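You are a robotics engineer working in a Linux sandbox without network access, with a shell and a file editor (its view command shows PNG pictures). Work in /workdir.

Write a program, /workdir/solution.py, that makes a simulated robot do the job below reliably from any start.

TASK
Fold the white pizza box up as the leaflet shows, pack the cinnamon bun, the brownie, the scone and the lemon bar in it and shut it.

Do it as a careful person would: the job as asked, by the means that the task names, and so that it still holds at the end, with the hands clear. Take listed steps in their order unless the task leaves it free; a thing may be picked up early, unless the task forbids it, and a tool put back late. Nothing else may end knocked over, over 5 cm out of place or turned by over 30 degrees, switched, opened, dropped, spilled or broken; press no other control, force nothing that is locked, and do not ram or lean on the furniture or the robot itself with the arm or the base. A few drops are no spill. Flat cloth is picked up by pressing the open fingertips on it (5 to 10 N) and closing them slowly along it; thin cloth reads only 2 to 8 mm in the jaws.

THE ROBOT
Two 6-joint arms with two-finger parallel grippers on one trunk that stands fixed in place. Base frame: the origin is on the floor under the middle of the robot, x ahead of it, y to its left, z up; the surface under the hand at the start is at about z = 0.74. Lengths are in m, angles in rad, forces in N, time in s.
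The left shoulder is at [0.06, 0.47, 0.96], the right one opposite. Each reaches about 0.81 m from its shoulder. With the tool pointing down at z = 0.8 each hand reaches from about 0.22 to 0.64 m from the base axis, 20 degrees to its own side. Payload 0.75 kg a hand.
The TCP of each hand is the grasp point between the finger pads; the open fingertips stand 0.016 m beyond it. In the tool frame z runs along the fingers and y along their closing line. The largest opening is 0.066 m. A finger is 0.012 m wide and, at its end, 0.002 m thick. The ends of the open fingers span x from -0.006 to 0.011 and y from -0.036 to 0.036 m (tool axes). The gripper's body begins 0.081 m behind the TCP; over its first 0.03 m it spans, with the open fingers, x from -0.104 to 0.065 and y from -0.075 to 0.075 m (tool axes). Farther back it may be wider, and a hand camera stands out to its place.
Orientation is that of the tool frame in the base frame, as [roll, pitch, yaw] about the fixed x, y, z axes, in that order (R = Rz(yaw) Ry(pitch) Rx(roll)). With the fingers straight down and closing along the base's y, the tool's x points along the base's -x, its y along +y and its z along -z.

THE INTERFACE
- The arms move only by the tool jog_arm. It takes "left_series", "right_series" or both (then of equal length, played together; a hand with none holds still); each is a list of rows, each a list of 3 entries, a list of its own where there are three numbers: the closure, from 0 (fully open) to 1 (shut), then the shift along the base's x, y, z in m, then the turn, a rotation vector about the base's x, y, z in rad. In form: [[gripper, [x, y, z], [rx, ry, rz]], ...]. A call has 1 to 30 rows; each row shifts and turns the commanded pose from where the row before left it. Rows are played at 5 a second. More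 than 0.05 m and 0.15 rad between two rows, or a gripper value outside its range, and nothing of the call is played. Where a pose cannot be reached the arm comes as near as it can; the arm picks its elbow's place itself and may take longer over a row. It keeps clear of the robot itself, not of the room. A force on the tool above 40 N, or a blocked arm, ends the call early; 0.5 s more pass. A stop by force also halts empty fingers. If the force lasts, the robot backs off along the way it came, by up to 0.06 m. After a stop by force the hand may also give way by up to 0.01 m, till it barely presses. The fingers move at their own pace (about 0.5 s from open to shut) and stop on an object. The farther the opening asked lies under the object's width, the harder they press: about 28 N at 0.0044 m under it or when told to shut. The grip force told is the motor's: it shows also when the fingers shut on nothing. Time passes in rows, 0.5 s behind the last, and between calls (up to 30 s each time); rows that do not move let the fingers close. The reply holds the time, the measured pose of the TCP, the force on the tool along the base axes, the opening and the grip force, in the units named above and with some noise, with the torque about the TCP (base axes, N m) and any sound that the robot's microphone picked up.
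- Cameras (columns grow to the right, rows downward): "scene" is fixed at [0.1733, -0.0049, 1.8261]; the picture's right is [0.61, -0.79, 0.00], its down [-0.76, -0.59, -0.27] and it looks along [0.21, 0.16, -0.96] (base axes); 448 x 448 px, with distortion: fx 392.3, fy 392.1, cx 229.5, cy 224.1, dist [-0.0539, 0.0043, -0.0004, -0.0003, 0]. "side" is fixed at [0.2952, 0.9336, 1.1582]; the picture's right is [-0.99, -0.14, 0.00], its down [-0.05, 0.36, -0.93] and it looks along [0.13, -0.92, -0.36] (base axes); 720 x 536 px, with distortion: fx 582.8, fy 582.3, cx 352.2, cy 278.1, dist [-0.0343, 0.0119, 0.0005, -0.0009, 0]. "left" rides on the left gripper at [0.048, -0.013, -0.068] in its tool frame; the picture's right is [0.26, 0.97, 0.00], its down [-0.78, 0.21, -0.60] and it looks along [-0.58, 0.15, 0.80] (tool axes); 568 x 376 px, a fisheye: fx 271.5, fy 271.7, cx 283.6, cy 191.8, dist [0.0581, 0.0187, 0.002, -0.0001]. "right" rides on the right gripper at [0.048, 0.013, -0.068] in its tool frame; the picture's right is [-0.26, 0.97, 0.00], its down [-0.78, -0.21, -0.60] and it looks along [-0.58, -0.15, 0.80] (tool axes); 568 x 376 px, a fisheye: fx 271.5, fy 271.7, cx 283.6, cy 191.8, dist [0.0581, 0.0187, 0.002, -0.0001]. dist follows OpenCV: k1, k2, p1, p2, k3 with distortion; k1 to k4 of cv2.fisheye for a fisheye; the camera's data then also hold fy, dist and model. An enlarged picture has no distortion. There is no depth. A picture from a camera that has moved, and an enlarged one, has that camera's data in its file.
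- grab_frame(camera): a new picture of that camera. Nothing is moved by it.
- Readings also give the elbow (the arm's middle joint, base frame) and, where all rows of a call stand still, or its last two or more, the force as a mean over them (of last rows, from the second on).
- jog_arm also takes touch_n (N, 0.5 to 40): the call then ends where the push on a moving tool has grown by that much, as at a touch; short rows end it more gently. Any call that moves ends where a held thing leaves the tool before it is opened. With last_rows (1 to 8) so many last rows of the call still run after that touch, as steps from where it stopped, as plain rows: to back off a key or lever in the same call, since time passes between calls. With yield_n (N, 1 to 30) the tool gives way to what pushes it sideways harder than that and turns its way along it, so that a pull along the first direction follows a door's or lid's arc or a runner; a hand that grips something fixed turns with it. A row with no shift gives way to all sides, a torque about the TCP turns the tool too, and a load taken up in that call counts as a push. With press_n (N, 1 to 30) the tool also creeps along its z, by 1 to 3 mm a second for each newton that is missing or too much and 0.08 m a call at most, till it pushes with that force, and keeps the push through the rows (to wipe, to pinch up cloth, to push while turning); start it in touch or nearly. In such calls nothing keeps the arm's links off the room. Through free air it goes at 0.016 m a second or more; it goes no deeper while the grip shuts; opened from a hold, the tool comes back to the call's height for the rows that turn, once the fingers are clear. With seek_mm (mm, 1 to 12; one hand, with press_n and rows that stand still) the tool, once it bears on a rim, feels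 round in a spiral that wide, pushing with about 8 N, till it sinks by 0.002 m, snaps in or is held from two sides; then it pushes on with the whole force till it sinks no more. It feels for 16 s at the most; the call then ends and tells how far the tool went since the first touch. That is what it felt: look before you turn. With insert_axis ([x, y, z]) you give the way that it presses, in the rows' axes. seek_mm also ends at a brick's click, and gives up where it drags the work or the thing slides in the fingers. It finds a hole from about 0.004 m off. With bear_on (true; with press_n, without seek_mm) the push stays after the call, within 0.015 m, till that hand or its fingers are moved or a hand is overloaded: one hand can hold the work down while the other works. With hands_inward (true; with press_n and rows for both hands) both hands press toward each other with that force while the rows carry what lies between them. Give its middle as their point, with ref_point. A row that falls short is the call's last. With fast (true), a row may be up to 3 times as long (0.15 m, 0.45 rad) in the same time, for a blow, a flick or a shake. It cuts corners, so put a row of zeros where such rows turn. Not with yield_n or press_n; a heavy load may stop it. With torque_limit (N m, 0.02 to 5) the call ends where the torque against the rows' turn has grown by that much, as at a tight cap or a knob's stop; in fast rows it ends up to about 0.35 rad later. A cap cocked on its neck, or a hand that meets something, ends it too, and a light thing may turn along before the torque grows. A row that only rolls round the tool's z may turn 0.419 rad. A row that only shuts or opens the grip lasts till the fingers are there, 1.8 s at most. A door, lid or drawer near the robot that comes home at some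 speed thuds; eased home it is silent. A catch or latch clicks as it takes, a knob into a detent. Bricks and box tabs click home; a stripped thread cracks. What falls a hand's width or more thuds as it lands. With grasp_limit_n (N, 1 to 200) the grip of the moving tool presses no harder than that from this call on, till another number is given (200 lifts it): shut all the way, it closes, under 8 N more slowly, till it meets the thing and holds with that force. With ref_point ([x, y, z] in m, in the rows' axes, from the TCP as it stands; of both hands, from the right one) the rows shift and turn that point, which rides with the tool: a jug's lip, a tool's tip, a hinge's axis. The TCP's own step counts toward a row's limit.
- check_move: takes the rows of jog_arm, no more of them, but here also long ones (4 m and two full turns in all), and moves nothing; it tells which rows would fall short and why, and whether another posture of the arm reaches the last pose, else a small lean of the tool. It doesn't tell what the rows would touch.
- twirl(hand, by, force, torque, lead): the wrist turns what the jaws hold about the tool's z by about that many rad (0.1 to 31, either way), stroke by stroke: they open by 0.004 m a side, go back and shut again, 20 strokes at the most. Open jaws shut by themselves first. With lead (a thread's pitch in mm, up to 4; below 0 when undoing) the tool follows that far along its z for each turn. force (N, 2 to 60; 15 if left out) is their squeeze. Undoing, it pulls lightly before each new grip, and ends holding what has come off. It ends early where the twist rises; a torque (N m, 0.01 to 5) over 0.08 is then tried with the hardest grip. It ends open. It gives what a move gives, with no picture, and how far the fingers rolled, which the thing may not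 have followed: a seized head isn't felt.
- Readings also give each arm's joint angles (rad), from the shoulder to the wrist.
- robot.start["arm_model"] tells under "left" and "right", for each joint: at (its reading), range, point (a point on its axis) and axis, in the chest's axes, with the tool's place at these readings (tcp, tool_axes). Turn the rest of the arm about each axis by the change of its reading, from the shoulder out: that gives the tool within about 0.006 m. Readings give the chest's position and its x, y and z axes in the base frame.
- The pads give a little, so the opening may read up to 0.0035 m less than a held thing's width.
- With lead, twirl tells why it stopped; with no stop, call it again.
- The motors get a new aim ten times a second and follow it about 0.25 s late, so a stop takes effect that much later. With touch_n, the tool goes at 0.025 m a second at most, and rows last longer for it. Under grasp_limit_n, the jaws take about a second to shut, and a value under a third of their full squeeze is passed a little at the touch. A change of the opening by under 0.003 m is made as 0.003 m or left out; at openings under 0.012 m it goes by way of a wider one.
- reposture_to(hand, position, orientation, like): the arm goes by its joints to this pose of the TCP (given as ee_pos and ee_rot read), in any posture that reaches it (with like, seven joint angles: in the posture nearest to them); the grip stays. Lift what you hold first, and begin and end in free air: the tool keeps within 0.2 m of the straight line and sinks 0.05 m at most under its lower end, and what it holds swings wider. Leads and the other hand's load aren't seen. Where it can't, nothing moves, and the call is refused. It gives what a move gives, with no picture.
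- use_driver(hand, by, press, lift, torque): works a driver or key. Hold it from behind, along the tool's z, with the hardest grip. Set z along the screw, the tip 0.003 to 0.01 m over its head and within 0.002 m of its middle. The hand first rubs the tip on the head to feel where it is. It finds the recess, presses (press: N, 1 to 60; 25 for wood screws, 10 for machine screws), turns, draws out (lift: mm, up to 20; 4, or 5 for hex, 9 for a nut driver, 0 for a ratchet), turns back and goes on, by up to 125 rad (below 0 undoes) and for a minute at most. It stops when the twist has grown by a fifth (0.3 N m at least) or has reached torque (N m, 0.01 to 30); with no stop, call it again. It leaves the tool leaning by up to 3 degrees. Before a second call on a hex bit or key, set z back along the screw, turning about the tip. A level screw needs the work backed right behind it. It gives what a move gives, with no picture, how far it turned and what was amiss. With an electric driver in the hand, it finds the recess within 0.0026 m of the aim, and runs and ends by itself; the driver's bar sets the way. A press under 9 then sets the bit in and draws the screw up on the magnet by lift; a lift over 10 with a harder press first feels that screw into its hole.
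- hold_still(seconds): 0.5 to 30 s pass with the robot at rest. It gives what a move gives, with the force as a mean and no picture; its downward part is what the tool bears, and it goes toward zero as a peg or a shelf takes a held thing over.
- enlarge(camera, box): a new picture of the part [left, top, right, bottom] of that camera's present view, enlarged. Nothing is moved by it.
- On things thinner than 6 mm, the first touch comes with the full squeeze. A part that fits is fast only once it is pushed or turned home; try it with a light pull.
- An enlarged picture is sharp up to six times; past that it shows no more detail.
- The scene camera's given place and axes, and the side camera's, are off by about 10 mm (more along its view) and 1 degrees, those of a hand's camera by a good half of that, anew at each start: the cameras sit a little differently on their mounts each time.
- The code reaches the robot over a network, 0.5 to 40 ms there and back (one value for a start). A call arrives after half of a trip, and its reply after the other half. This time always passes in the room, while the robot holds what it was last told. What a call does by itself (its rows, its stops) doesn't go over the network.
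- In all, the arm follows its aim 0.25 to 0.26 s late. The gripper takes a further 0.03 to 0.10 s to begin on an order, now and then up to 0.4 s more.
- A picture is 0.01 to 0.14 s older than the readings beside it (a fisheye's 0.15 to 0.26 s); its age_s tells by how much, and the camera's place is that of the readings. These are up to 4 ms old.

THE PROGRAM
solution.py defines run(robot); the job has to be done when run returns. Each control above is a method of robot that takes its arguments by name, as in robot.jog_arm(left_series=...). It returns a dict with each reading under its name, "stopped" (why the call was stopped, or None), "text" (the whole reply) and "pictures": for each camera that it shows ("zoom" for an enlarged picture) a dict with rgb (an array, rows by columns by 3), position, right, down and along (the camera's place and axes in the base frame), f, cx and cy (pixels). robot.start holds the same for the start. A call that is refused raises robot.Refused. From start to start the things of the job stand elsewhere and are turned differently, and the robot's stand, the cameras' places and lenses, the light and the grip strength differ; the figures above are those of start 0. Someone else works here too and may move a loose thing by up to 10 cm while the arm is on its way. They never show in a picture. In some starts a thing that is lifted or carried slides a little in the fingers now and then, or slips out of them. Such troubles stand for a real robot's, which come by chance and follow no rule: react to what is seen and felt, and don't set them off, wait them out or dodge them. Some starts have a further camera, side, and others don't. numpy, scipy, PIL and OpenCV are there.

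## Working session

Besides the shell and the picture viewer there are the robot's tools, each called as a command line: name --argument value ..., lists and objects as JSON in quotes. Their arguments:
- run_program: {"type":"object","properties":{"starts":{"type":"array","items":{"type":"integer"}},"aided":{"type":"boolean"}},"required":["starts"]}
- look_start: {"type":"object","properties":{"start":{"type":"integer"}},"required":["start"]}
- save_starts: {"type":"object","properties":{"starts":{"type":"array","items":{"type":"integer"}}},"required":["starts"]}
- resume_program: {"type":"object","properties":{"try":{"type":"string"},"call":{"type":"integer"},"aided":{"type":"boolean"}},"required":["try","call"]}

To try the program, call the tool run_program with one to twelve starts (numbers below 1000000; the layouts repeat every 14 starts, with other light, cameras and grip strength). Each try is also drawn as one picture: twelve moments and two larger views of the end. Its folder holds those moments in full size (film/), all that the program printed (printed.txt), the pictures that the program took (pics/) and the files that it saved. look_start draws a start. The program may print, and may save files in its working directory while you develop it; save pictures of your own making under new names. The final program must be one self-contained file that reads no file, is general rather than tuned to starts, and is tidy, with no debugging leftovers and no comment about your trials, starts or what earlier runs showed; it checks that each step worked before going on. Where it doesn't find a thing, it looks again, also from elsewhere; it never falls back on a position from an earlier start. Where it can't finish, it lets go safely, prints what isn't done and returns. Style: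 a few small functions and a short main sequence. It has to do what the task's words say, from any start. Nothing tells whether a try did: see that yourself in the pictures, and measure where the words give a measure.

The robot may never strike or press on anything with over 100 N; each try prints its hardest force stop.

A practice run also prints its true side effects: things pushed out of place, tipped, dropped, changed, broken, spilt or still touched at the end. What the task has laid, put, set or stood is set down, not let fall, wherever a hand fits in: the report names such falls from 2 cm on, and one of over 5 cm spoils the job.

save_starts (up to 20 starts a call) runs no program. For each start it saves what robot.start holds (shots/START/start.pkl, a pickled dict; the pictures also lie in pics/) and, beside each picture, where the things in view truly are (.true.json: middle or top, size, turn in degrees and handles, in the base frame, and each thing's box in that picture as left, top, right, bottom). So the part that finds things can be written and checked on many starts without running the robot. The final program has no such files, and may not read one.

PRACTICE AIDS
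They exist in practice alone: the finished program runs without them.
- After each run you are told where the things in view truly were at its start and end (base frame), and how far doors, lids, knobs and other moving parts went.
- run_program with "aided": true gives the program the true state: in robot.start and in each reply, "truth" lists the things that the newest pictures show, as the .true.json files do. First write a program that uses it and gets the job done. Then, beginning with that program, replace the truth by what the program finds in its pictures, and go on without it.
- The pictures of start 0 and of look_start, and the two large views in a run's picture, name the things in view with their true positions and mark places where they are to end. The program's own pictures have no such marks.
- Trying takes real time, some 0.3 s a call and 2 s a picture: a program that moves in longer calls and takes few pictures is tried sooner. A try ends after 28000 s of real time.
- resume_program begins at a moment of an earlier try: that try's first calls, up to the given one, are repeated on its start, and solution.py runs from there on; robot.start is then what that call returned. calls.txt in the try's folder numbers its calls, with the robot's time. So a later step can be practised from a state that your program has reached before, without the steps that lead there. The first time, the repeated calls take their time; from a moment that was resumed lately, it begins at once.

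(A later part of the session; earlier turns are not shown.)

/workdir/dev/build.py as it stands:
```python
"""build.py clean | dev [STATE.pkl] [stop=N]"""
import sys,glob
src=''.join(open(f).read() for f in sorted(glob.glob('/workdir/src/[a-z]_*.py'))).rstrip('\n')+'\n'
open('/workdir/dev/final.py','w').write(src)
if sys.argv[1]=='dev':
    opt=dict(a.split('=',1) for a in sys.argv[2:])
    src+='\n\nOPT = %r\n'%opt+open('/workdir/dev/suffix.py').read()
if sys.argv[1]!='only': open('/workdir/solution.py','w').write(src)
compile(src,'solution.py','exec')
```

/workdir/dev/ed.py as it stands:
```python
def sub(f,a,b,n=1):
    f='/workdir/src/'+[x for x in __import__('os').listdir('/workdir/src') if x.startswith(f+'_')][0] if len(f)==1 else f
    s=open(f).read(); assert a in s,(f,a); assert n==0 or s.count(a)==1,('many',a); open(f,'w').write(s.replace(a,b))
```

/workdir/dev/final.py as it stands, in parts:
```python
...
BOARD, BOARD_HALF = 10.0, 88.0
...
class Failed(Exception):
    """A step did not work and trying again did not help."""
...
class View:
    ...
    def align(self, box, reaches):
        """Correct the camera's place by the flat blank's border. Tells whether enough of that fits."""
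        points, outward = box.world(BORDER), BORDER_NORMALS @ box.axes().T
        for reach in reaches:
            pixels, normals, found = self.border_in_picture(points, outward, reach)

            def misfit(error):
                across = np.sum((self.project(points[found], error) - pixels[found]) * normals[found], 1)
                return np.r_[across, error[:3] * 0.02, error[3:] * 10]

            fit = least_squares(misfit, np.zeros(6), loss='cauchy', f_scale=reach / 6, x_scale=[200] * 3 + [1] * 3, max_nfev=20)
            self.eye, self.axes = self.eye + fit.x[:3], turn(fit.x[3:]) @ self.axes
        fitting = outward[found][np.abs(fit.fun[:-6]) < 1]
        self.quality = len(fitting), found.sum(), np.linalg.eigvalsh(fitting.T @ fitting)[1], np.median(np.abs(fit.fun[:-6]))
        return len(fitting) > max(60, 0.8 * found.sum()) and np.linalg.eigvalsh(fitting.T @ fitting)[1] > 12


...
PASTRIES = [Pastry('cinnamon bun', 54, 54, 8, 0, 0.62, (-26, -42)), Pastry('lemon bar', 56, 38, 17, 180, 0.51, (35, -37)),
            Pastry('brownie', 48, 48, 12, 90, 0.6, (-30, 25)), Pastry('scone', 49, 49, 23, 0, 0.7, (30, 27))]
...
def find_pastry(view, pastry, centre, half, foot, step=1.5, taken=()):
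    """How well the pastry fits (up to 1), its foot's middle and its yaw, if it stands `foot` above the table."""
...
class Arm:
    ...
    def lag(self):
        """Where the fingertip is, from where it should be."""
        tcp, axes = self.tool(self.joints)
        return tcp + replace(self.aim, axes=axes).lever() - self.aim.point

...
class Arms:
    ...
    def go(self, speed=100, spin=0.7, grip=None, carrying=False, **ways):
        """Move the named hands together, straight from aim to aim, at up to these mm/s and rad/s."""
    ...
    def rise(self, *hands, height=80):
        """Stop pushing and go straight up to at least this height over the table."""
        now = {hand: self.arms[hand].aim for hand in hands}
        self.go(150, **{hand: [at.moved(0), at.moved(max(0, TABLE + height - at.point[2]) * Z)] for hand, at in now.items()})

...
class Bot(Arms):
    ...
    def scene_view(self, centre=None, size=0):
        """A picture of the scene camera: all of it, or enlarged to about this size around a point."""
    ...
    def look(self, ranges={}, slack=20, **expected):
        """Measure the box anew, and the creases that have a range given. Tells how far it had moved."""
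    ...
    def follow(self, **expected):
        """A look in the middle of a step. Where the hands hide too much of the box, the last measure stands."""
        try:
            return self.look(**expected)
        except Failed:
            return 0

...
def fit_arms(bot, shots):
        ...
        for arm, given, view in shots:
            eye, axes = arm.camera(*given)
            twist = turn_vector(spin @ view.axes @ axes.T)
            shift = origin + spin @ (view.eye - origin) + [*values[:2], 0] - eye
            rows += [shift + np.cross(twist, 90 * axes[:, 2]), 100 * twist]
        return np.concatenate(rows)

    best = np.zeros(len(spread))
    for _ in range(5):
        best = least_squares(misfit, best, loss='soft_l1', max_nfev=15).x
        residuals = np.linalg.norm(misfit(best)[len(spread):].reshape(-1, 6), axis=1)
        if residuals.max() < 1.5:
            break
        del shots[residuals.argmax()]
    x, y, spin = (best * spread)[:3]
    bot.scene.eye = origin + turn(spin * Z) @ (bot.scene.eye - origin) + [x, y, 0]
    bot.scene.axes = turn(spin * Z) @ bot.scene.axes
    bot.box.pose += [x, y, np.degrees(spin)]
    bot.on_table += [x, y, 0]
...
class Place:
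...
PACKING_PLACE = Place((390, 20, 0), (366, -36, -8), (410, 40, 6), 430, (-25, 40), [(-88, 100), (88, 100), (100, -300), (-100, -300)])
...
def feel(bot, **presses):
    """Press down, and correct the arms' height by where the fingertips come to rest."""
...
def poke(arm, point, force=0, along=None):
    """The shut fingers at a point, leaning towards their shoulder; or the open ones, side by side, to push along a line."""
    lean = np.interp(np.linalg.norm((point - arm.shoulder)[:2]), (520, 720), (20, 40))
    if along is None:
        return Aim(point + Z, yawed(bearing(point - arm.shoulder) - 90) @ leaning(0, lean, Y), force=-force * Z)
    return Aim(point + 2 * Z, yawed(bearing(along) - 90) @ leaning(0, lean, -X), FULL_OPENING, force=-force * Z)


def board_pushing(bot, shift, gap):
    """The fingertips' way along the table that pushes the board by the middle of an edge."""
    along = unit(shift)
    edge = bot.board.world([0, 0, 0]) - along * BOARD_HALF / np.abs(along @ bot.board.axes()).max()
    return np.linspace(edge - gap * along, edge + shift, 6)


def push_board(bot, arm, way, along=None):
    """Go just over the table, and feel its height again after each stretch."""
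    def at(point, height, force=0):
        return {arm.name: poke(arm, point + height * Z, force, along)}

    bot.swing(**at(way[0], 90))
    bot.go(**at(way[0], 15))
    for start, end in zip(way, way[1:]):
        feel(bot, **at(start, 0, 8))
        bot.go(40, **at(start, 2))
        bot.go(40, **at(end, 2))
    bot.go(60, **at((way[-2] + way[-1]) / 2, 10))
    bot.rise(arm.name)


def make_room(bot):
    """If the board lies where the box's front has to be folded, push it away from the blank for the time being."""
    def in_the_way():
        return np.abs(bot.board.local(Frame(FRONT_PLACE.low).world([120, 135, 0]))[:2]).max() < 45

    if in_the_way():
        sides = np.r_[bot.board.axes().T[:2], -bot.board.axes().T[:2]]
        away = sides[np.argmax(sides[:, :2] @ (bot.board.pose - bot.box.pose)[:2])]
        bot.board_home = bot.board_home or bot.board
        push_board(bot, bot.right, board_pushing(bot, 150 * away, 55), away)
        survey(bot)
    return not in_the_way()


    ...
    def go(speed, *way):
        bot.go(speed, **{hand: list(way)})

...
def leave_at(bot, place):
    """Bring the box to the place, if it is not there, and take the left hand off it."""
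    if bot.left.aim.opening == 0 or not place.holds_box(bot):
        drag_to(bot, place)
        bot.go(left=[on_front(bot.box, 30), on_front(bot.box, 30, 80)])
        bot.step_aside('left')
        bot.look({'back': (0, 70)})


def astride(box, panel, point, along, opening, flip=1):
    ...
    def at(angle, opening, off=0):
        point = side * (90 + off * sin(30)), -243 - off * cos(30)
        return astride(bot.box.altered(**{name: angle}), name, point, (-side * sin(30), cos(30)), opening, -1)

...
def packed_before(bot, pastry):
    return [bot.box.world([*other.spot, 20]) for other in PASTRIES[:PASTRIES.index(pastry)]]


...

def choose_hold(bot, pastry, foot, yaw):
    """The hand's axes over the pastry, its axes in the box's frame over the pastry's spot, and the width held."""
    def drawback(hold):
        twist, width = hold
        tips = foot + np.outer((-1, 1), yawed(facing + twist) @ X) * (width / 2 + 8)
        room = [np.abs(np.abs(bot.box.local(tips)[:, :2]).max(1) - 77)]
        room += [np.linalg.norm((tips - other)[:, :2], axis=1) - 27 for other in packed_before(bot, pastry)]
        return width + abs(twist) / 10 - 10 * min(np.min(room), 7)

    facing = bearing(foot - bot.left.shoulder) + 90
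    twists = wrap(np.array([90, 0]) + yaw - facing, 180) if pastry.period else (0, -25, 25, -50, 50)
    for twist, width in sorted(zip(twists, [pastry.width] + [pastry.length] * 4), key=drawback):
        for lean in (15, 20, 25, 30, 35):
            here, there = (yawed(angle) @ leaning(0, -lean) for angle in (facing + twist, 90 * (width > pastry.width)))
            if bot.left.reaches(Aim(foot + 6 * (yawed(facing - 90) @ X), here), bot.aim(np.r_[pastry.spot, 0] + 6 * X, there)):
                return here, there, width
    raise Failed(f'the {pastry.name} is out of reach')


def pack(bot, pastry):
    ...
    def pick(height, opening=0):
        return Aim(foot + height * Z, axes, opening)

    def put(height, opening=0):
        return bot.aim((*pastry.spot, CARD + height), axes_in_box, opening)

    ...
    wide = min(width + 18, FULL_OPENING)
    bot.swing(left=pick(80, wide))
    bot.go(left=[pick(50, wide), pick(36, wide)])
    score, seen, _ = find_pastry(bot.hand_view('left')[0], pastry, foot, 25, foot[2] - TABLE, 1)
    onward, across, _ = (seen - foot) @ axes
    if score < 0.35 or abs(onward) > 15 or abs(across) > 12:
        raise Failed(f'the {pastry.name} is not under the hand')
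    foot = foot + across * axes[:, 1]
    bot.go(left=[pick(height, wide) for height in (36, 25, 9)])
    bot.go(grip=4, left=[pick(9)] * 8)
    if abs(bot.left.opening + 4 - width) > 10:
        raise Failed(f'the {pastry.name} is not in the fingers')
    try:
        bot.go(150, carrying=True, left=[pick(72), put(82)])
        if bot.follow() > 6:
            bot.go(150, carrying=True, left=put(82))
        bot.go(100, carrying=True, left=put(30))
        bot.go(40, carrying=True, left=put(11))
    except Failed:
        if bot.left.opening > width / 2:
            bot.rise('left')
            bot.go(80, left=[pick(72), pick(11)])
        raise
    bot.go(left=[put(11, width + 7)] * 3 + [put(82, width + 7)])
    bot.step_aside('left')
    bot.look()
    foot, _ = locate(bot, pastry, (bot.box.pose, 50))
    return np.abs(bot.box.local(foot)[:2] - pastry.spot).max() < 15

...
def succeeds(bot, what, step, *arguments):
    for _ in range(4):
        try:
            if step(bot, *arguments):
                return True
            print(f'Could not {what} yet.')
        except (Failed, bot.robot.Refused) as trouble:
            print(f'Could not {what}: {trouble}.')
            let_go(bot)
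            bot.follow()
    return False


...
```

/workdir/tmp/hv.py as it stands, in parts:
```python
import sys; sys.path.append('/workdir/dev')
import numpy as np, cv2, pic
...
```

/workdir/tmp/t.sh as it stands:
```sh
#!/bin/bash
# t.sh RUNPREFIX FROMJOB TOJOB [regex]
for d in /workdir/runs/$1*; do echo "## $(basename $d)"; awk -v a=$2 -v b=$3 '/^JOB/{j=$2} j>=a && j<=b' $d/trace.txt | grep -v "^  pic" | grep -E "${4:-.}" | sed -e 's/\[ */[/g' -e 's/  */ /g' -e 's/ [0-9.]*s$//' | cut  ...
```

View /workdir/tmp/m.png

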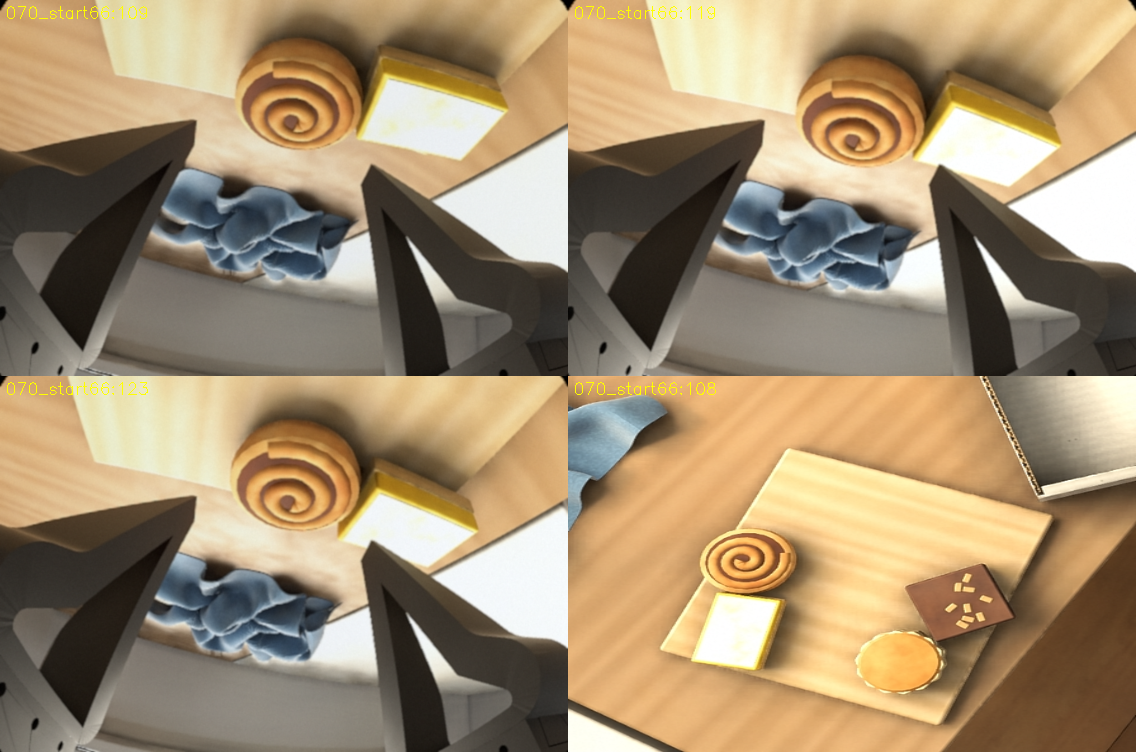

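```bash
cd /workdir && for s in 38 66 80; do echo "## $s"; awk '/^JOB 1/{f=1} /survey/{if(g)exit} /push_board/{g=1} f&&g' runs/070_start$s/trace.txt | sed -e 's/\[ */[/g' -e 's/  */ /g' | awk '{printf "%s %s %s %s %s %s %s; ", substr($3,length($3)-2),$6,$7,$8,$9,$10,$11} END{print ""}'; tmp/t.sh 070_start$s 1 1 'food|!!' | head -16 | cut -c1-90; done
```

```text
## 38
982 e[-1 2 1] F[-1 5 -1]; 983 e[0 -1 0] F[1 -1 -2]; 917 e[1 -4 0] F[-3 7 -20]; 986 e[-1 3 3] F[0 0 3]; 987 e[0 1 1] F[-2 5 -2]; 917 e[1 -1 -2] F[0 -2 -13]; 917 e[1 -1 0] F[-4 5 -16]; 986 e[-1 2 1] F[-1 0 3]; 987 e[0 4 3] F[-3 7 -4]; 917 e[0 4 6] F[-1 -1 -15]; 917 e[4 -5 -6] F[2 -9 0]; 917 e[3 -5 1] F[-10 19 -22]; 986 e[0 2 4] F[-1 1 3]; 987 e[1 4 7] F[-4 10 -5]; 917 e[2 5 9] F[-2 6 -19]; 917 e[3 -2 -4] F[3 -6 -2]; 917 e[3 0 -1] F[-3 8 -13]; 986 e[0 3 2] F[0 0 4]; 987 e[2 1 3] F[-3 8 -3]; 917 e[0 2 5] F[1 -5 -12]; 917 e[1 -1 0] F[4 -9 -3]; 986 e[-1 2 2] F[0 -3 2]; 987 e[1 3 4] F[-5 11 -2]; 988 e[-1 1 0] F[5 -9 4]; 989 e[-1 3 2] F[0 1 3]; 
## 070_start38
 food brownie 0.85 [435. -5. 750.] 60 err [-5. -8.] yaw -28.0 tilt 0
 food cinnamon bun 0.89 [507.5 -55.5 750. ] 0 err [-4.5 -7.5] yaw -34.0 tilt 0
 food lemon bar 0.75 [560. 22.5 750. ] 50 err [-3. -7.5] yaw 51.0 tilt 0
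 food brownie 0.88 [435.5 -4.5 750. ] 60 err [-4.5 -7.5] yaw -28.0 tilt 0
 food scone 0.79 [480.5 72. 750. ] 0 err [-9.5 -8. ] yaw -14.0 tilt 0
 food brownie 0.70 [485. 97.5 750. ] 5 err [-4. -6.5] yaw 10.0 tilt 0
 food cinnamon bun 0.62 [584.5 15.5 750. ] 0 err [-6.5 -8.5] yaw -65.0 tilt 0
 food lemon bar 0.73 [599.5 72.5 750. ] 55 err [-4.5 -8.5] yaw 54.0 tilt 0
 food brownie 0.78 [484. 96.5 750. ] 10 err [-5. -7.5] yaw 10.0 tilt 0
 food scone 0.83 [526. 129.5 750. ] 0 err [-6. -7.5] yaw -23.0 tilt 0
 !! not yet
 food brownie 0.75 [490. 132.5 750. ] 25 err [-4. -6.5] yaw 23.0 tilt 0
 food cinnamon bun 0.62 [604.5 77.5 750. ] 0 err [-5.5 -7.5] yaw -52.0 tilt 0
 food lemon bar 0.75 [607.5 136. 750. ] 65 err [-2.5 -7. ] yaw 67.0 tilt 0
 food brownie 0.78 [489. 131.5 750. ] 20 err [-5. -7.5] yaw 23.0 tilt 0
## 66
982 e[-1 -1 1] F[-2 5 -1]; 983 e[0 -3 -2] F[1 0 -2]; 917 e[1 -5 1] F[-2 9 -21]; 986 e[-1 0 1] F[0 -1 2]; 987 e[0 2 0] F[-1 4 -2]; 917 e[2 0 -2] F[0 -2 -14]; 917 e[2 0 0] F[-1 0 -14]; 986 e[0 3 2] F[-1 1 3]; 987 e[1 3 5] F[-4 9 -6]; 917 e[1 3 7] F[-1 1 -17]; 917 e[4 -5 -5] F[0 -3 1]; 917 e[5 -6 -2] F[-10 19 -22]; 917 e[4 -5 0] F[-11 21 -25]; 986 e[2 1 2] F[-1 2 4]; 987 e[2 5 7] F[-4 10 -5]; 917 e[2 5 10] F[-1 0 -17]; 917 e[5 0 -3] F[0 -5 -3]; 917 e[4 -1 -1] F[-5 11 -15]; 917 e[3 1 0] F[-5 11 -14]; 986 e[0 4 3] F[-1 0 4]; 987 e[1 2 4] F[-4 9 -2]; 917 e[0 3 5] F[-1 1 -15]; 917 e[1 0 0] F[4 -10 -4]; 986 e[1 2 3] F[1 -2 3]; 987 e[1 2 5] F[-3 10 -3]; 988 e[-1 -1 0] F[4 -10 4]; 989 e[0 1 0] F[-1 0 3]; 
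## 070_start66
 food brownie 0.88 [447.5 2.5 750. ] 60 err [7.5 -0.5] yaw -28.0 tilt 0
 food cinnamon bun 0.85 [517. -48. 750.] 0 err [5. 0.] yaw -34.0 tilt 0
 food lemon bar 0.88 [571. 28.5 750. ] 50 err [8. -1.5] yaw 51.0 tilt 0
 food brownie 0.92 [446.5 3. 750. ] 60 err [6.5 0. ] yaw -28.0 tilt 0
 food scone 0.96 [497.5 79.5 750. ] 0 err [7.5 -0.5] yaw -14.0 tilt 0
 food brownie 0.87 [505. 110. 750.] 5 err [8. -1.] yaw 8.0 tilt 0
 food cinnamon bun 0.77 [612. 47.5 750. ] 0 err [7. 0.5] yaw -53.0 tilt 0
 food lemon bar 0.83 [628.5 98.5 750. ] 65 err [7.5 -2.5] yaw 65.0 tilt 0
 food brownie 0.90 [505.5 110.5 750. ] 10 err [8.5 -0.5] yaw 8.0 tilt 0
 food scone 0.96 [547.5 146.5 750. ] 0 err [8.5 -0.5] yaw -22.0 tilt 0
## 80
982 e[-1 0 0] F[-2 6 -1]; 983 e[-1 -2 -1] F[1 -1 -1]; 917 e[-1 -4 0] F[-2 6 -19]; 986 e[-2 3 3] F[0 1 3]; 987 e[1 1 1] F[-1 5 -2]; 917 e[2 -1 -2] F[1 -3 -12]; 917 e[2 -1 0] F[-2 4 -15]; 986 e[1 2 3] F[-1 0 3]; 987 e[2 1 1] F[-4 7 -2]; 917 e[1 0 0] F[0 -2 -14]; 986 e[1 2 1] F[-1 2 3]; 987 e[2 2 6] F[-3 7 -6]; 917 e[2 3 8] F[-2 1 -19]; 917 e[3 -2 -3] F[1 -6 -3]; 917 e[3 -2 -1] F[-4 9 -15]; 917 e[3 0 0] F[-5 11 -15]; 986 e[-1 2 2] F[0 -1 2]; 987 e[0 3 5] F[-3 7 -3]; 917 e[-1 3 7] F[2 -3 -15]; 917 e[0 0 0] F[4 -9 -2]; 986 e[1 1 1] F[-1 -1 3]; 987 e[1 2 3] F[-5 11 -2]; 988 e[-2 -1 1] F[4 -11 3]; 989 e[0 1 2] F[-1 1 3]; 
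## 070_start80
 food brownie 0.88 [435. -5. 750.] 65 err [-5. -8.] yaw -28.0 tilt 0
 food cinnamon bun 0.92 [507.5 -54. 750. ] 0 err [-4.5 -6. ] yaw -34.0 tilt 0
 food lemon bar 0.81 [558.5 24. 750. ] 50 err [-4.5 -6. ] yaw 51.0 tilt 0
 food brownie 0.89 [434. -4.5 750. ] 60 err [-6. -7.5] yaw -28.0 tilt 0
 food scone 0.98 [485. 72. 750.] 0 err [-5. -8.] yaw -14.0 tilt 0
 food brownie 0.81 [480. 92.5 750. ] 10 err [-6. -9.5] yaw 10.0 tilt 0
 food cinnamon bun 0.58 [588.5 19.5 750. ] 0 err [-3.5 -12.5] yaw -64.0 tilt 0
 food lemon bar 0.82 [602. 81. 750.] 60 err [-5. -5.] yaw 60.0 tilt 0
 food brownie 0.83 [482. 93. 750.] 10 err [-4. -9.] yaw 10.0 tilt 0
 food scone 0.97 [524. 129. 750.] 0 err [-5. -7.] yaw -18.0 tilt 0
```

```bash
cd /workdir && tmp/t.sh 070_start38 1 1 'L[0-9]|!!' | cut -c1-120;  tmp/t.sh 070_start80 1 1 'L[0-9]|!!' | cut -c1-120; tmp/t.sh 070_start38 9 9 | cut -c1-130 | head -24; tmp/t.sh 070_start80 10 10 | cut -c1-130 | head -50
```

```text
## 070_start38
 L3 [365.7 -258.8 -65.1] moved [-0. -0.1 -0. ] mis 0.01 err [-4.3 -6.8 -0.1]
 L6 [367.3 -257.1 -65.2] moved [1.6 1.7 -0. ] mis 0.01 err [-4.7 -7.1 -0.2]
 L9 [367.7 -257. -65.2] moved [0.4 0.1 -0.1] mis 0.02 err [-4.3 -7. -0.2]
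 L10 [404.1 -165.2 -64.4] moved [4.1 -21.2 0.8] mis 0.02 err [-3.9 -7.2 -0.4]
 L11 [404.4 -165.1 -64.3] moved [0.3 0.1 0.1] mis 0.02 err [-3.6 -7.1 -0.3]
 L12 [408.5 -153.1 -65.6] moved [8.5 -9.1 -1.2] mis 0.02 err [-3.5 -7.1 -0.6]
 L13 [408.8 -153. -65.4] moved [0.3 0.1 0.2] mis 0.02 err [-3.2 -7. -0.4]
 L14 [400.8 -138.6 -70. ] moved [9.3 -3.7 -4.4] mis 0.02 err [-3.2 -7.6 0. ]
 L15 [400.9 -138.5 -70. ] moved [0.1 0.1 -0. ] mis 0.02 err [-3.1 -7.5 0. ]
 L16 [389.5 -129.5 -59.9] moved [-1.2 10.8 -15. ] mis 0.24 err [-5.5 -3.5 3.1]
 L17 [391.7 -133. -62.7] moved [2.2 -3.5 -2.8] mis 0.02 err [-3.3 -7. 0.3]
 L18 [392.5 -146. -49.5] moved [-8.6 8. -14.6] mis 0.04 err [-3.5 -7. -0.5]
 L19 [392.3 -145.8 -49.5] moved [-0.2 0.1 0. ] mis 0.02 err [-3.7 -6.8 -0.5]
 L20 [394.6 -144.6 -38.3] moved [-14. 7.5 -13.8] mis 0.03 err [-4.4 -6.6 -0.3]
 L21 [395. -144.7 -38.4] moved [0.4 -0.1 -0.1] mis 0.02 err [-4. -6.7 -0.4]
 L22 [403.4 -143.9 -27.1] moved [-6.6 7.6 -13.7] mis 0.05 err [-3.6 -6.9 -0.1]
 !! not yet
 L23 [402.9 -143.7 -27.1] moved [-0.4 0.1 -0. ] mis 0.01 err [-4.1 -6.7 -0.1]
 L26 [403. -144. -27.] moved [0.1 -0.3 0.1] mis 0.02 err [-4. -7. 0.]
 L27 [398.3 -130. -17.4] moved [-1.7 2. -13.4] mis 0.07 err [-3.7 -7. -0.4]
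 L28 [398.4 -129.3 -17.3] moved [0.1 0.7 0.1] mis 0.01 err [-3.6 -6.3 -0.3]
 L29 [399.1 -128.6 -14.2] moved [-0.9 3.4 -10.2] mis 0.07 err [-3.9 -7.6 -0.2]
 L30 [399. -128.2 -14.1] moved [-0.1 0.4 0.1] mis 0.01 err [-4. -7.2 -0.1]
 L31 [399.8 -129.2 -9.4] moved [-1.1 6.2 -10.4] mis 0.07 err [-4.2 -7.2 -0.4]
 L32 [400. -129.4 -9.6] moved [0.2 -0.2 -0.2] mis 0.01 err [-4. -7.4 -0.6]
 L33 [401.8 -130.7 -7.6] moved [0.7 7.6 -8.6] mis 0.08 err [-4.2 -6.7 -0.6]
 L34 [401.6 -130.7 -7.6] moved [-0.2 -0. 0. ] mis 0.02 err [-4.4 -6.7 -0.6]
 L35 [402.5 -131. -7. ] moved [3.1 8.5 -8. ] mis 0.07 err [-3.5 -7. 0. ]
 L36 [402.3 -131.5 -7.2] moved [-0.1 -0.5 -0.2] mis 0.02 err [-3.7 -7.5 -0.2]
 L37 [395.7 -139.1 -5.7] moved [-1.1 1.5 -6.7] mis 0.05 err [-4.3 -7.1 0.3]
## 070_start80
 L3 [366.9 -259.9 -64.6] moved [-0.1 -0.1 0. ] mis 0.01 err [-3.1 -7.9 0.4]
 L6 [368.9 -257.6 -64.8] moved [1.9 2.3 -0.1] mis 0.01 err [-3.1 -7.6 0.2]
 L9 [369. -257.7 -64.7] moved [0.1 -0. 0.1] mis 0.07 err [-3. -7.7 0.3]
 L10 [404.4 -162.4 -63.2] moved [4.4 -18.4 1.6] mis 0.01 err [-3.6 -8.4 0.8]
 L11 [404.7 -162.1 -63.2] moved [0.3 0.3 -0. ] mis 0.01 err [-3.3 -8.1 0.8]
 L12 [408. -151.2 -64.2] moved [8. -7.2 -1. ] mis 0.01 err [-3. -8.2 0.8]
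 L13 [408. -150.8 -64.1] moved [0. 0.4 0.1] mis 0.01 err [-3. -7.8 0.9]
 L14 [401.4 -141.7 -67.2] moved [9.4 -4.9 -3. ] mis 0.01 err [-3.6 -7.7 0.8]
 L15 [401.2 -141.9 -67.2] moved [-0.3 -0.2 0. ] mis 0.02 err [-3.8 -7.9 0.8]
 L16 [388.1 -133.6 -55.3] moved [-2.5 5.5 -13. ] mis 0.01 err [-3.9 -7.6 0.7]
 L17 [388.3 -133.6 -55.2] moved [0.2 -0.1 0.1] mis 0.01 err [-3.7 -7.6 0.8]
 L18 [398.9 -141.7 -41.3] moved [-3.7 7.8 -11. ] mis 0.01 err [-4.1 -7.7 0.7]
 L19 [398.5 -141.7 -41.2] moved [-0.3 -0. 0. ] mis 0.03 err [-4.5 -7.7 0.8]
 L20 [402.4 -141.8 -28. ] moved [-1.3 10. -11.7] mis 0.01 err [-3.6 -7.8 0. ]
 L21 [402.3 -141.9 -28. ] moved [-0.1 -0.1 0. ] mis 0.05 err [-3.7 -7.9 0. ]
 L22 [400.9 -144.6 -13.6] moved [-0.3 9.4 -10.6] mis 0.03 err [-4.1 -7.6 0.4]
## 070_start38
JOB 9 fold the near front ear call 385
c386 609s fold_ear:1120 | l e[2 0 3] F[2 -4 -1] o55.2 | r e[0 0 1] F[4 4 -1] o46.4
 L87 [378.3 -99.8 2.2] moved [-0.2 0.4 0.1] mis 0.03 err [2.3 1.2 0.2] NFE=-3/-36
c388 612s fold_ear:1122 | r e[-2 -3 0] F[3 3 -33] o45.8
c389 613s fold_ear:1124 | l e[-22 -3 -1] F[-2 4 4] o40.6
 >> stopped in row 5 (right hand): the force on the tool passed its limit at 40 N (the readings are from after the stop); the comm
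c390 615s fold_ear:1124 | l e[-22 -2 0] F[-4 3 4] o40.6 | r e[-2 -2 1] F[0 0 -2] o46.0
 !! Failed('stopped in row 5 (right hand): the force on the tool passed its limit at 40 N (the readings are from after the stop); 
c391 617s withdraw:1544 | r e[-4 0 -2] F[-4 -3 3] o60.0
c392 618s withdraw:1545 | r e[0 -1 -1] F[0 0 3] o60.0
c393 621s withdraw:1546 | r e[-1 -1 -3] F[-2 -2 -2] o60.0
c394 622s reposture:585 | r e[-3 0 -5] F[3 -1 2] o60.0
c395 623s withdraw:1544 | l e[-1 -1 3] F[-3 4 3] o54.6
c396 624s withdraw:1545 | l e[2 -1 6] F[0 0 4] o54.6
c397 628s withdraw:1546 | l e[0 0 5] F[-3 1 -2] o54.6
c398 628s reposture:585 | l e[0 1 0] F[-1 -2 -2] o54.6
 L88 [379.2 -99.7 2.3] moved [1. 0.1 0.1] mis 0.02 err [2.2 1.3 0.3] NS=87/80 FW=0/7
c400 632s fold_ear:1120 | l e[-2 -4 -1] F[2 -5 -1] o54.6 | r e[-1 -3 4] F[4 4 0] o46.0
 L89 [379.4 -99.8 2.3] moved [0.2 -0.1 -0. ] mis 0.02 err [2.4 1.2 0.3] NS=87/80 NFE=-3/-28
c402 635s fold_ear:1122 | r e[-3 -5 1] F[2 6 -33] o45.2
c403 637s fold_ear:1124 | l e[0 -2 -1] F[3 -4 -1] o39.6
c404 640s fold_ear:1126 | l e[-2 -3 2] F[4 -6 -2] o24.8
c405 644s fold_ear:1127 | l e[-2 -4 2] F[3 -5 -2] o24.8 | r e[-4 -5 0] F[2 4 -29] o45.2
## 070_start80
JOB 10 raise the front wall call 340
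c341 568s raise_front:1158 | l e[-2 -1 2] F[5 -5 -1] o49.7 | r e[0 -1 0] F[2 3 -1] o40.4
 L74 [377.7 -100. 3. ] moved [-0. -0.1 0. ] mis 0.01 err [1.7 2. -0. ]
c343 570s raise_front:1160 | l e[-3 2 0] F[4 -7 -26] o49.3 | r e[-2 -2 -2] F[0 -2 -2] o40.4
c344 573s raise_front:1161 | r e[-1 -3 -3] F[-1 -2 -6] o2.3
c345 575s raise_front:1162 | r e[2 -11 -11] F[1 1 -1] o0.0
 >> stopped in row 7 (right hand): the held thing left the tool; the commanded pose is now the measured one
c346 577s raise_front:1162 | l e[-4 2 1] F[2 -1 -2] o49.4 | r e[2 -11 -11] F[0 0 0] o0.0
 !! Failed('stopped in row 7 (right hand): the held thing left the tool; the commanded pose is now the measured one')
c347 578s withdraw:1544 | r e[0 0 0] F[0 1 4] o14.0
c348 579s withdraw:1545 | r e[0 0 2] F[0 0 2] o14.0
c349 582s withdraw:1546 | r e[0 0 -1] F[-2 0 -2] o14.0
c350 583s reposture:585 | r e[-2 0 -2] F[0 1 -2] o14.0
c351 584s withdraw:1544 | l e[-1 1 -3] F[-4 4 4] o63.6
c352 586s withdraw:1545 | l e[1 2 -2] F[0 0 3] o63.6
c353 589s withdraw:1546 | l e[-2 0 -4] F[-2 1 -2] o63.6
c354 589s reposture:585 | l e[-4 0 -6] F[3 0 3] o63.6
 L75 [380.3 -100.7 2.4] moved [2.5 -0.8 -0.6] mis 0.01 err [2.3 2.3 0.4]
c356 593s raise_front:1158 | l e[0 0 3] F[4 -5 -2] o49.7 | r e[-1 0 0] F[3 4 0] o40.0
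 L76 [380.2 -100.5 2.4] moved [-0.1 0.3 0. ] mis 0.01 err [2.2 2.5 0.4]
c358 596s raise_front:1160 | l e[-3 2 0] F[3 -6 -24] o49.1 | r e[-2 -1 -2] F[0 -1 -2] o40.0
c359 598s raise_front:1161 | r e[-1 -1 -3] F[-1 0 -4] o2.3
c360 602s raise_front:1162 | r e[3 1 1] F[0 -1 0] o0.0
 >> stopped in row 8 (right hand): the held thing left the tool; the commanded pose is now the measured one
c361 603s raise_front:1162 | l e[-2 2 1] F[2 -2 -2] o49.4 | r e[3 1 1] F[-1 -1 0] o0.0
 !! Failed('stopped in row 8 (right hand): the held thing left the tool; the commanded pose is now the measured one')
c362 605s withdraw:1544 | r e[1 -1 0] F[0 0 3] o14.0
c363 606s withdraw:1545 | r e[0 0 1] F[0 0 4] o14.0
c364 609s withdraw:1546 | r e[-2 1 0] F[-2 -2 -1] o14.0
c365 609s reposture:585 | r e[-2 1 -2] F[0 -2 -1] o14.0
c366 611s withdraw:1544 | l e[-2 2 -3] F[-4 3 3] o63.6
c367 612s withdraw:1545 | l e[0 1 -2] F[0 0 3] o63.6
c368 615s withdraw:1546 | l e[-3 2 -4] F[-3 0 -1] o63.6
c369 616s reposture:585 | l e[-4 1 -6] F[3 0 2] o63.6
 L77 [381.6 -100.5 1.6] moved [1.4 -0. -0.8] mis 0.03 err [1.6 3.5 0.6]
c371 620s slide:939 | l e[0 -1 2] F[5 -4 0] o45.9 | r e[-1 1 1] F[4 3 -1] o46.0
 L78 [381.2 -100.5 1.6] moved [-0.4 -0.1 -0. ] mis 0.04 err [1.2 3.5 0.6] front=0/6
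c373 623s slide:942 | l e[-3 -1 -2] F[-1 1 -1] o45.9 | r e[-3 -1 -1] F[0 0 -2] o46.0
c374 624s feel:917 | l e[-3 2 0] F[3 -6 -22] o45.8 | r e[-5 -4 0] F[4 6 -25] o44.7
c375 626s slide:947 | l e[2 4 0] F[1 -4 -11] o45.8 | r e[0 -2 0] F[4 2 -6] o45.4
c376 627s slide:948 | l e[4 2 2] F[0 -1 3] o45.9 | r e[2 0 2] F[1 0 3] o46.0
 L79 [380.7 -101.7 1.7] moved [4.7 1.3 -0.3] mis 0.04 err [0.7 2.3 0.7] front=0/6
c378 629s raise_front:1158 | l e[2 1 1] F[4 -4 -3] o49.9 | r e[-1 0 1] F[-4 -4 2] o40.0
 L80 [381.2 -101.6 1.7] moved [0.5 0.1 -0.1] mis 0.02 err [1.2 2.4 0.7] front=0/6
c380 632s raise_front:1160 | l e[-1 2 0] F[4 -4 -24] o49.7 | r e[-3 -2 -2] F[0 -1 -3] o40.0
c381 635s raise_front:1161 | r e[-1 -4 -3] F[-1 0 -3] o2.3
c382 637s raise_front:1162 | r e[0 -5 -2] F[4 8 0] o2.9
c383 642s raise_front:1163 | l e[-2 2 -1] F[3 -4 -23] o49.7 | r e[0 -5 -2] F[3 8 0] o2.7
c384 643s raise_front:1164 | r e[-1 -1 2] F[-2 -3 1] o2.6
```

```bash
cd /workdir && cat > tmp/e71.py <<'EOF'
import sys; sys.path.append('/workdir/dev')
from ed import sub
sub('f', '''    lean = np.interp(np.linalg.norm((point - arm.shoulder)[:2]), (520, 720), (20, 40))
''', '''    lean = np.interp(np.linalg.norm((point - arm.shoulder)[:2]), (520, 720), (15, 37))
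''')
sub('f', '''    return np.linspace(edge - gap * along, edge + shift, 6)
''', '''    return np.linspace(edge - gap * along, edge + shift, 2 + int((gap + np.linalg.norm(shift)) / 20))
''')
sub('f', '''    """Go just over the table, and feel its height again after each stretch."""''',
 '''    """Skim over the table in short stretches, and step back before each to feel its height again."""''')
sub('f', '''    for start, end in zip(way, way[1:]):
        feel(bot, **at(start, 0, 8))
        bot.go(40, **at(start, 2))
        bot.go(40, **at(end, 2))
    bot.go(60, **at((way[-2] + way[-1]) / 2, 10))
    bot.rise(arm.name)
''', '''    for start, end in zip(way, way[2:]):
        bot.go(60, **at(start, 4))
        feel(bot, **at(start, 0, 8))
        bot.go(40, **at(start, 0))
        bot.go(40, **at(end, 0))
        if arm.lag()[2] > 5:
            raise Failed('the fingers have slipped onto the board')
    bot.go(60, **at(way[-2], 10))
    bot.rise(arm.name)
''')
sub('f', "board_pushing(bot, 150 * away, 55)", "board_pushing(bot, 130 * away, 55)")
sub('g', '''def choose_hold(bot, pastry, foot, yaw):''', '''def neighbours(bot, pastry, foot):
    """The other pastries that may stand in the fingers' way."""
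    view = bot.scene_view(foot, 260)
    found = [find_pastry(view, other, foot, 70, BOARD) for other in PASTRIES[PASTRIES.index(pastry) + 1:]]
    return packed_before(bot, pastry) + [other for score, other, _ in found if score > 0.45]


def choose_hold(bot, pastry, foot, yaw):''')
sub('g', '''        room += [np.linalg.norm((tips - other)[:, :2], axis=1) - 27 for other in packed_before(bot, pastry)]
        return width + abs(twist) / 10 - 10 * min(np.min(room), 7)

''', '''        room += [np.linalg.norm((tips - other)[:, :2], axis=1) - 27 for other in others]
        return width + abs(twist) / 10 - 10 * min(np.min(room), 7)

    others = neighbours(bot, pastry, foot)
''')
sub('g', '''    bot.go(left=[pick(height, wide) for height in (36, 25, 9)])
    bot.go(grip=4, left=[pick(9)] * 8)
    if abs(bot.left.opening + 4 - width) > 10:
        raise Failed(f'the {pastry.name} is not in the fingers')
    try:
        bot.go(150, carrying=True, left=[pick(72), put(82)])
        if bot.follow() > 6:
            bot.go(150, carrying=True, left=put(82))
        bot.go(100, carrying=True, left=put(30))
''', '''    bot.go(left=[pick(height, wide) for height in (36, 25, 9)])
    if bot.left.lag()[2] > 9:
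        raise Failed(f'the fingers do not get down beside the {pastry.name}')
    bot.go(grip=4, left=[pick(9)] * 8)
    check_grip()
    try:
        bot.go(150, carrying=True, left=[pick(72), put(82)])
        check_grip()
        seen_freely = bot.box
        if bot.follow() < 20:
            bot.box = seen_freely
        bot.go(100, carrying=True, left=[put(82), put(30)])
''')
sub('g', '''    bot.look({'back': (0, 70)})
    leave_at(bot, PACKING_PLACE)
''', '''    def check_grip():
        if abs(bot.left.opening + 4 - width) > 12:
            raise Failed(f'the {pastry.name} is not in the fingers')

    bot.look({'back': (0, 70)})
    leave_at(bot, PACKING_PLACE)
''')
sub('g', "    for _ in range(4):\n        try:\n            if step", "    for _ in range(5):\n        try:\n            if step")
sub('c', "        self.quality = len(fitting), found.sum(), np.linalg.eigvalsh(fitting.T @ fitting)[1], np.median(np.abs(fit.fun[:-6]))\n", "")
EOF
python3 tmp/e71.py; for r in 067 068 069 070; do for d in runs/${r}_*; do awk '/^JOB (19|20|21|22)/{j=$2} /^JOB 23/{j=0} j&&/ pack:/{n[j]++; if(n[j]>=4&&n[j]<=8) s[j]=s[j]" "$NF} END{for(k=19;k<23;k++) printf "%s |", s[k]; print ""}' $d/trace.txt | sed 's/ o/ /g'; done; done
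```

```text
 pack:1329 66.0 44.0 60.9 60.9 | pack:1329 66.0 53.9 62.9 62.9 | pack:1329 66.0 41.0 54.9 54.9 | pack:1329 66.0 41.1 56.1 56.1 |
 pack:1329 66.0 44.9 60.9 60.9 | pack:1329 65.8 36.7 44.9 44.9 | pack:1329 65.8 41.7 55.1 55.1 | pack:1329 66.0 43.3 56.4 56.4 |
 pack:1329 66.1 46.7 61.5 61.5 | pack:1329 66.1 37.1 45.2 45.2 | pack:1329 66.1 42.6 54.5 54.5 | pack:1329 65.5 43.8 55.7 55.7 |
 pack:1329 65.9 42.9 | | | |
 pack:1329 65.9 44.2 61.2 61.2 | pack:1329 65.9 37.1 45.1 45.1 | pack:1329 65.9 42.0 55.0 55.0 | pack:1329 65.9 42.7 55.7 55.7 |
 pack:1329 66.0 44.6 60.5 60.5 | pack:1329 65.5 37.4 45.4 45.4 | pack:1329 66.0 40.8 54.7 54.7 | pack:1329 65.8 41.0 55.9 55.9 |
 | | | |
 pack:1429 66.0 44.5 44.5 44.5 | pack:1429 65.6 54.2 54.2 54.2 | pack:1429 66.0 42.3 42.3 42.3 | pack:1429 66.0 43.5 43.5 43.5 |
 pack:1429 65.7 46.5 44.9 44.9 | pack:1429 65.7 54.5 54.5 54.5 | pack:1429 66.0 42.2 42.2 42.2 | pack:1429 66.0 39.3 39.3 39.3 |
 pack:1429 66.1 47.3 47.3 47.3 | pack:1429 57.1 36.8 36.8 36.8 | pack:1429 65.8 41.8 41.8 41.8 | pack:1429 65.8 40.6 40.6 40.6 |
 | | | |
 | | | |
 pack:1430 66.1 46.7 45.8 45.8 | pack:1430 56.8 37.4 37.4 37.4 | pack:1430 66.1 42.3 42.3 41.8 | pack:1430 65.8 42.6 42.6 42.6 |
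 pack:1430 65.6 43.2 44.3 44.3 | pack:1430 57.3 36.3 36.3 36.3 | pack:1430 66.0 39.4 39.4 39.4 | pack:1430 66.0 43.2 43.2 43.2 |
 pack:1430 65.9 48.3 48.1 48.1 | pack:1430 57.2 36.7 36.7 36.7 | pack:1430 65.5 39.9 39.9 39.9 | pack:1430 65.9 40.1 40.1 40.1 |
 | | | |
 pack:1441 66.0 44.0 44.0 44.0 | pack:1441 66.0 55.2 55.0 55.0 | pack:1441 65.8 40.6 39.0 39.0 | pack:1441 66.0 41.0 40.8 40.8 |
 pack:1441 65.8 47.6 47.0 47.0 | pack:1441 57.1 36.8 36.8 36.8 | pack:1441 65.8 41.8 41.8 41.8 | pack:1441 65.8 41.2 41.2 41.2 |
 pack:1441 66.1 46.8 46.8 46.8 | pack:1441 65.8 53.8 53.8 53.8 | pack:1441 65.8 43.1 42.8 42.8 | pack:1441 65.8 42.0 42.0 42.0 |
 pack:1441 65.8 45.1 45.1 45.1 | pack:1441 66.1 55.2 54.9 54.9 | pack:1441 66.1 42.0 42.0 42.0 | pack:1441 66.1 43.4 43.1 43.1 |
 pack:1441 65.9 48.1 0.0 0.0 | | | |
 pack:1441 65.7 47.2 46.7 46.7 | pack:1441 65.7 54.6 54.5 54.5 | pack:1441 65.9 41.6 41.6 41.6 | pack:1441 65.9 42.8 42.8 42.8 |
```

```bash
cd /workdir && python3 dev/build.py dev stop=2
```

```text
(no output)
```

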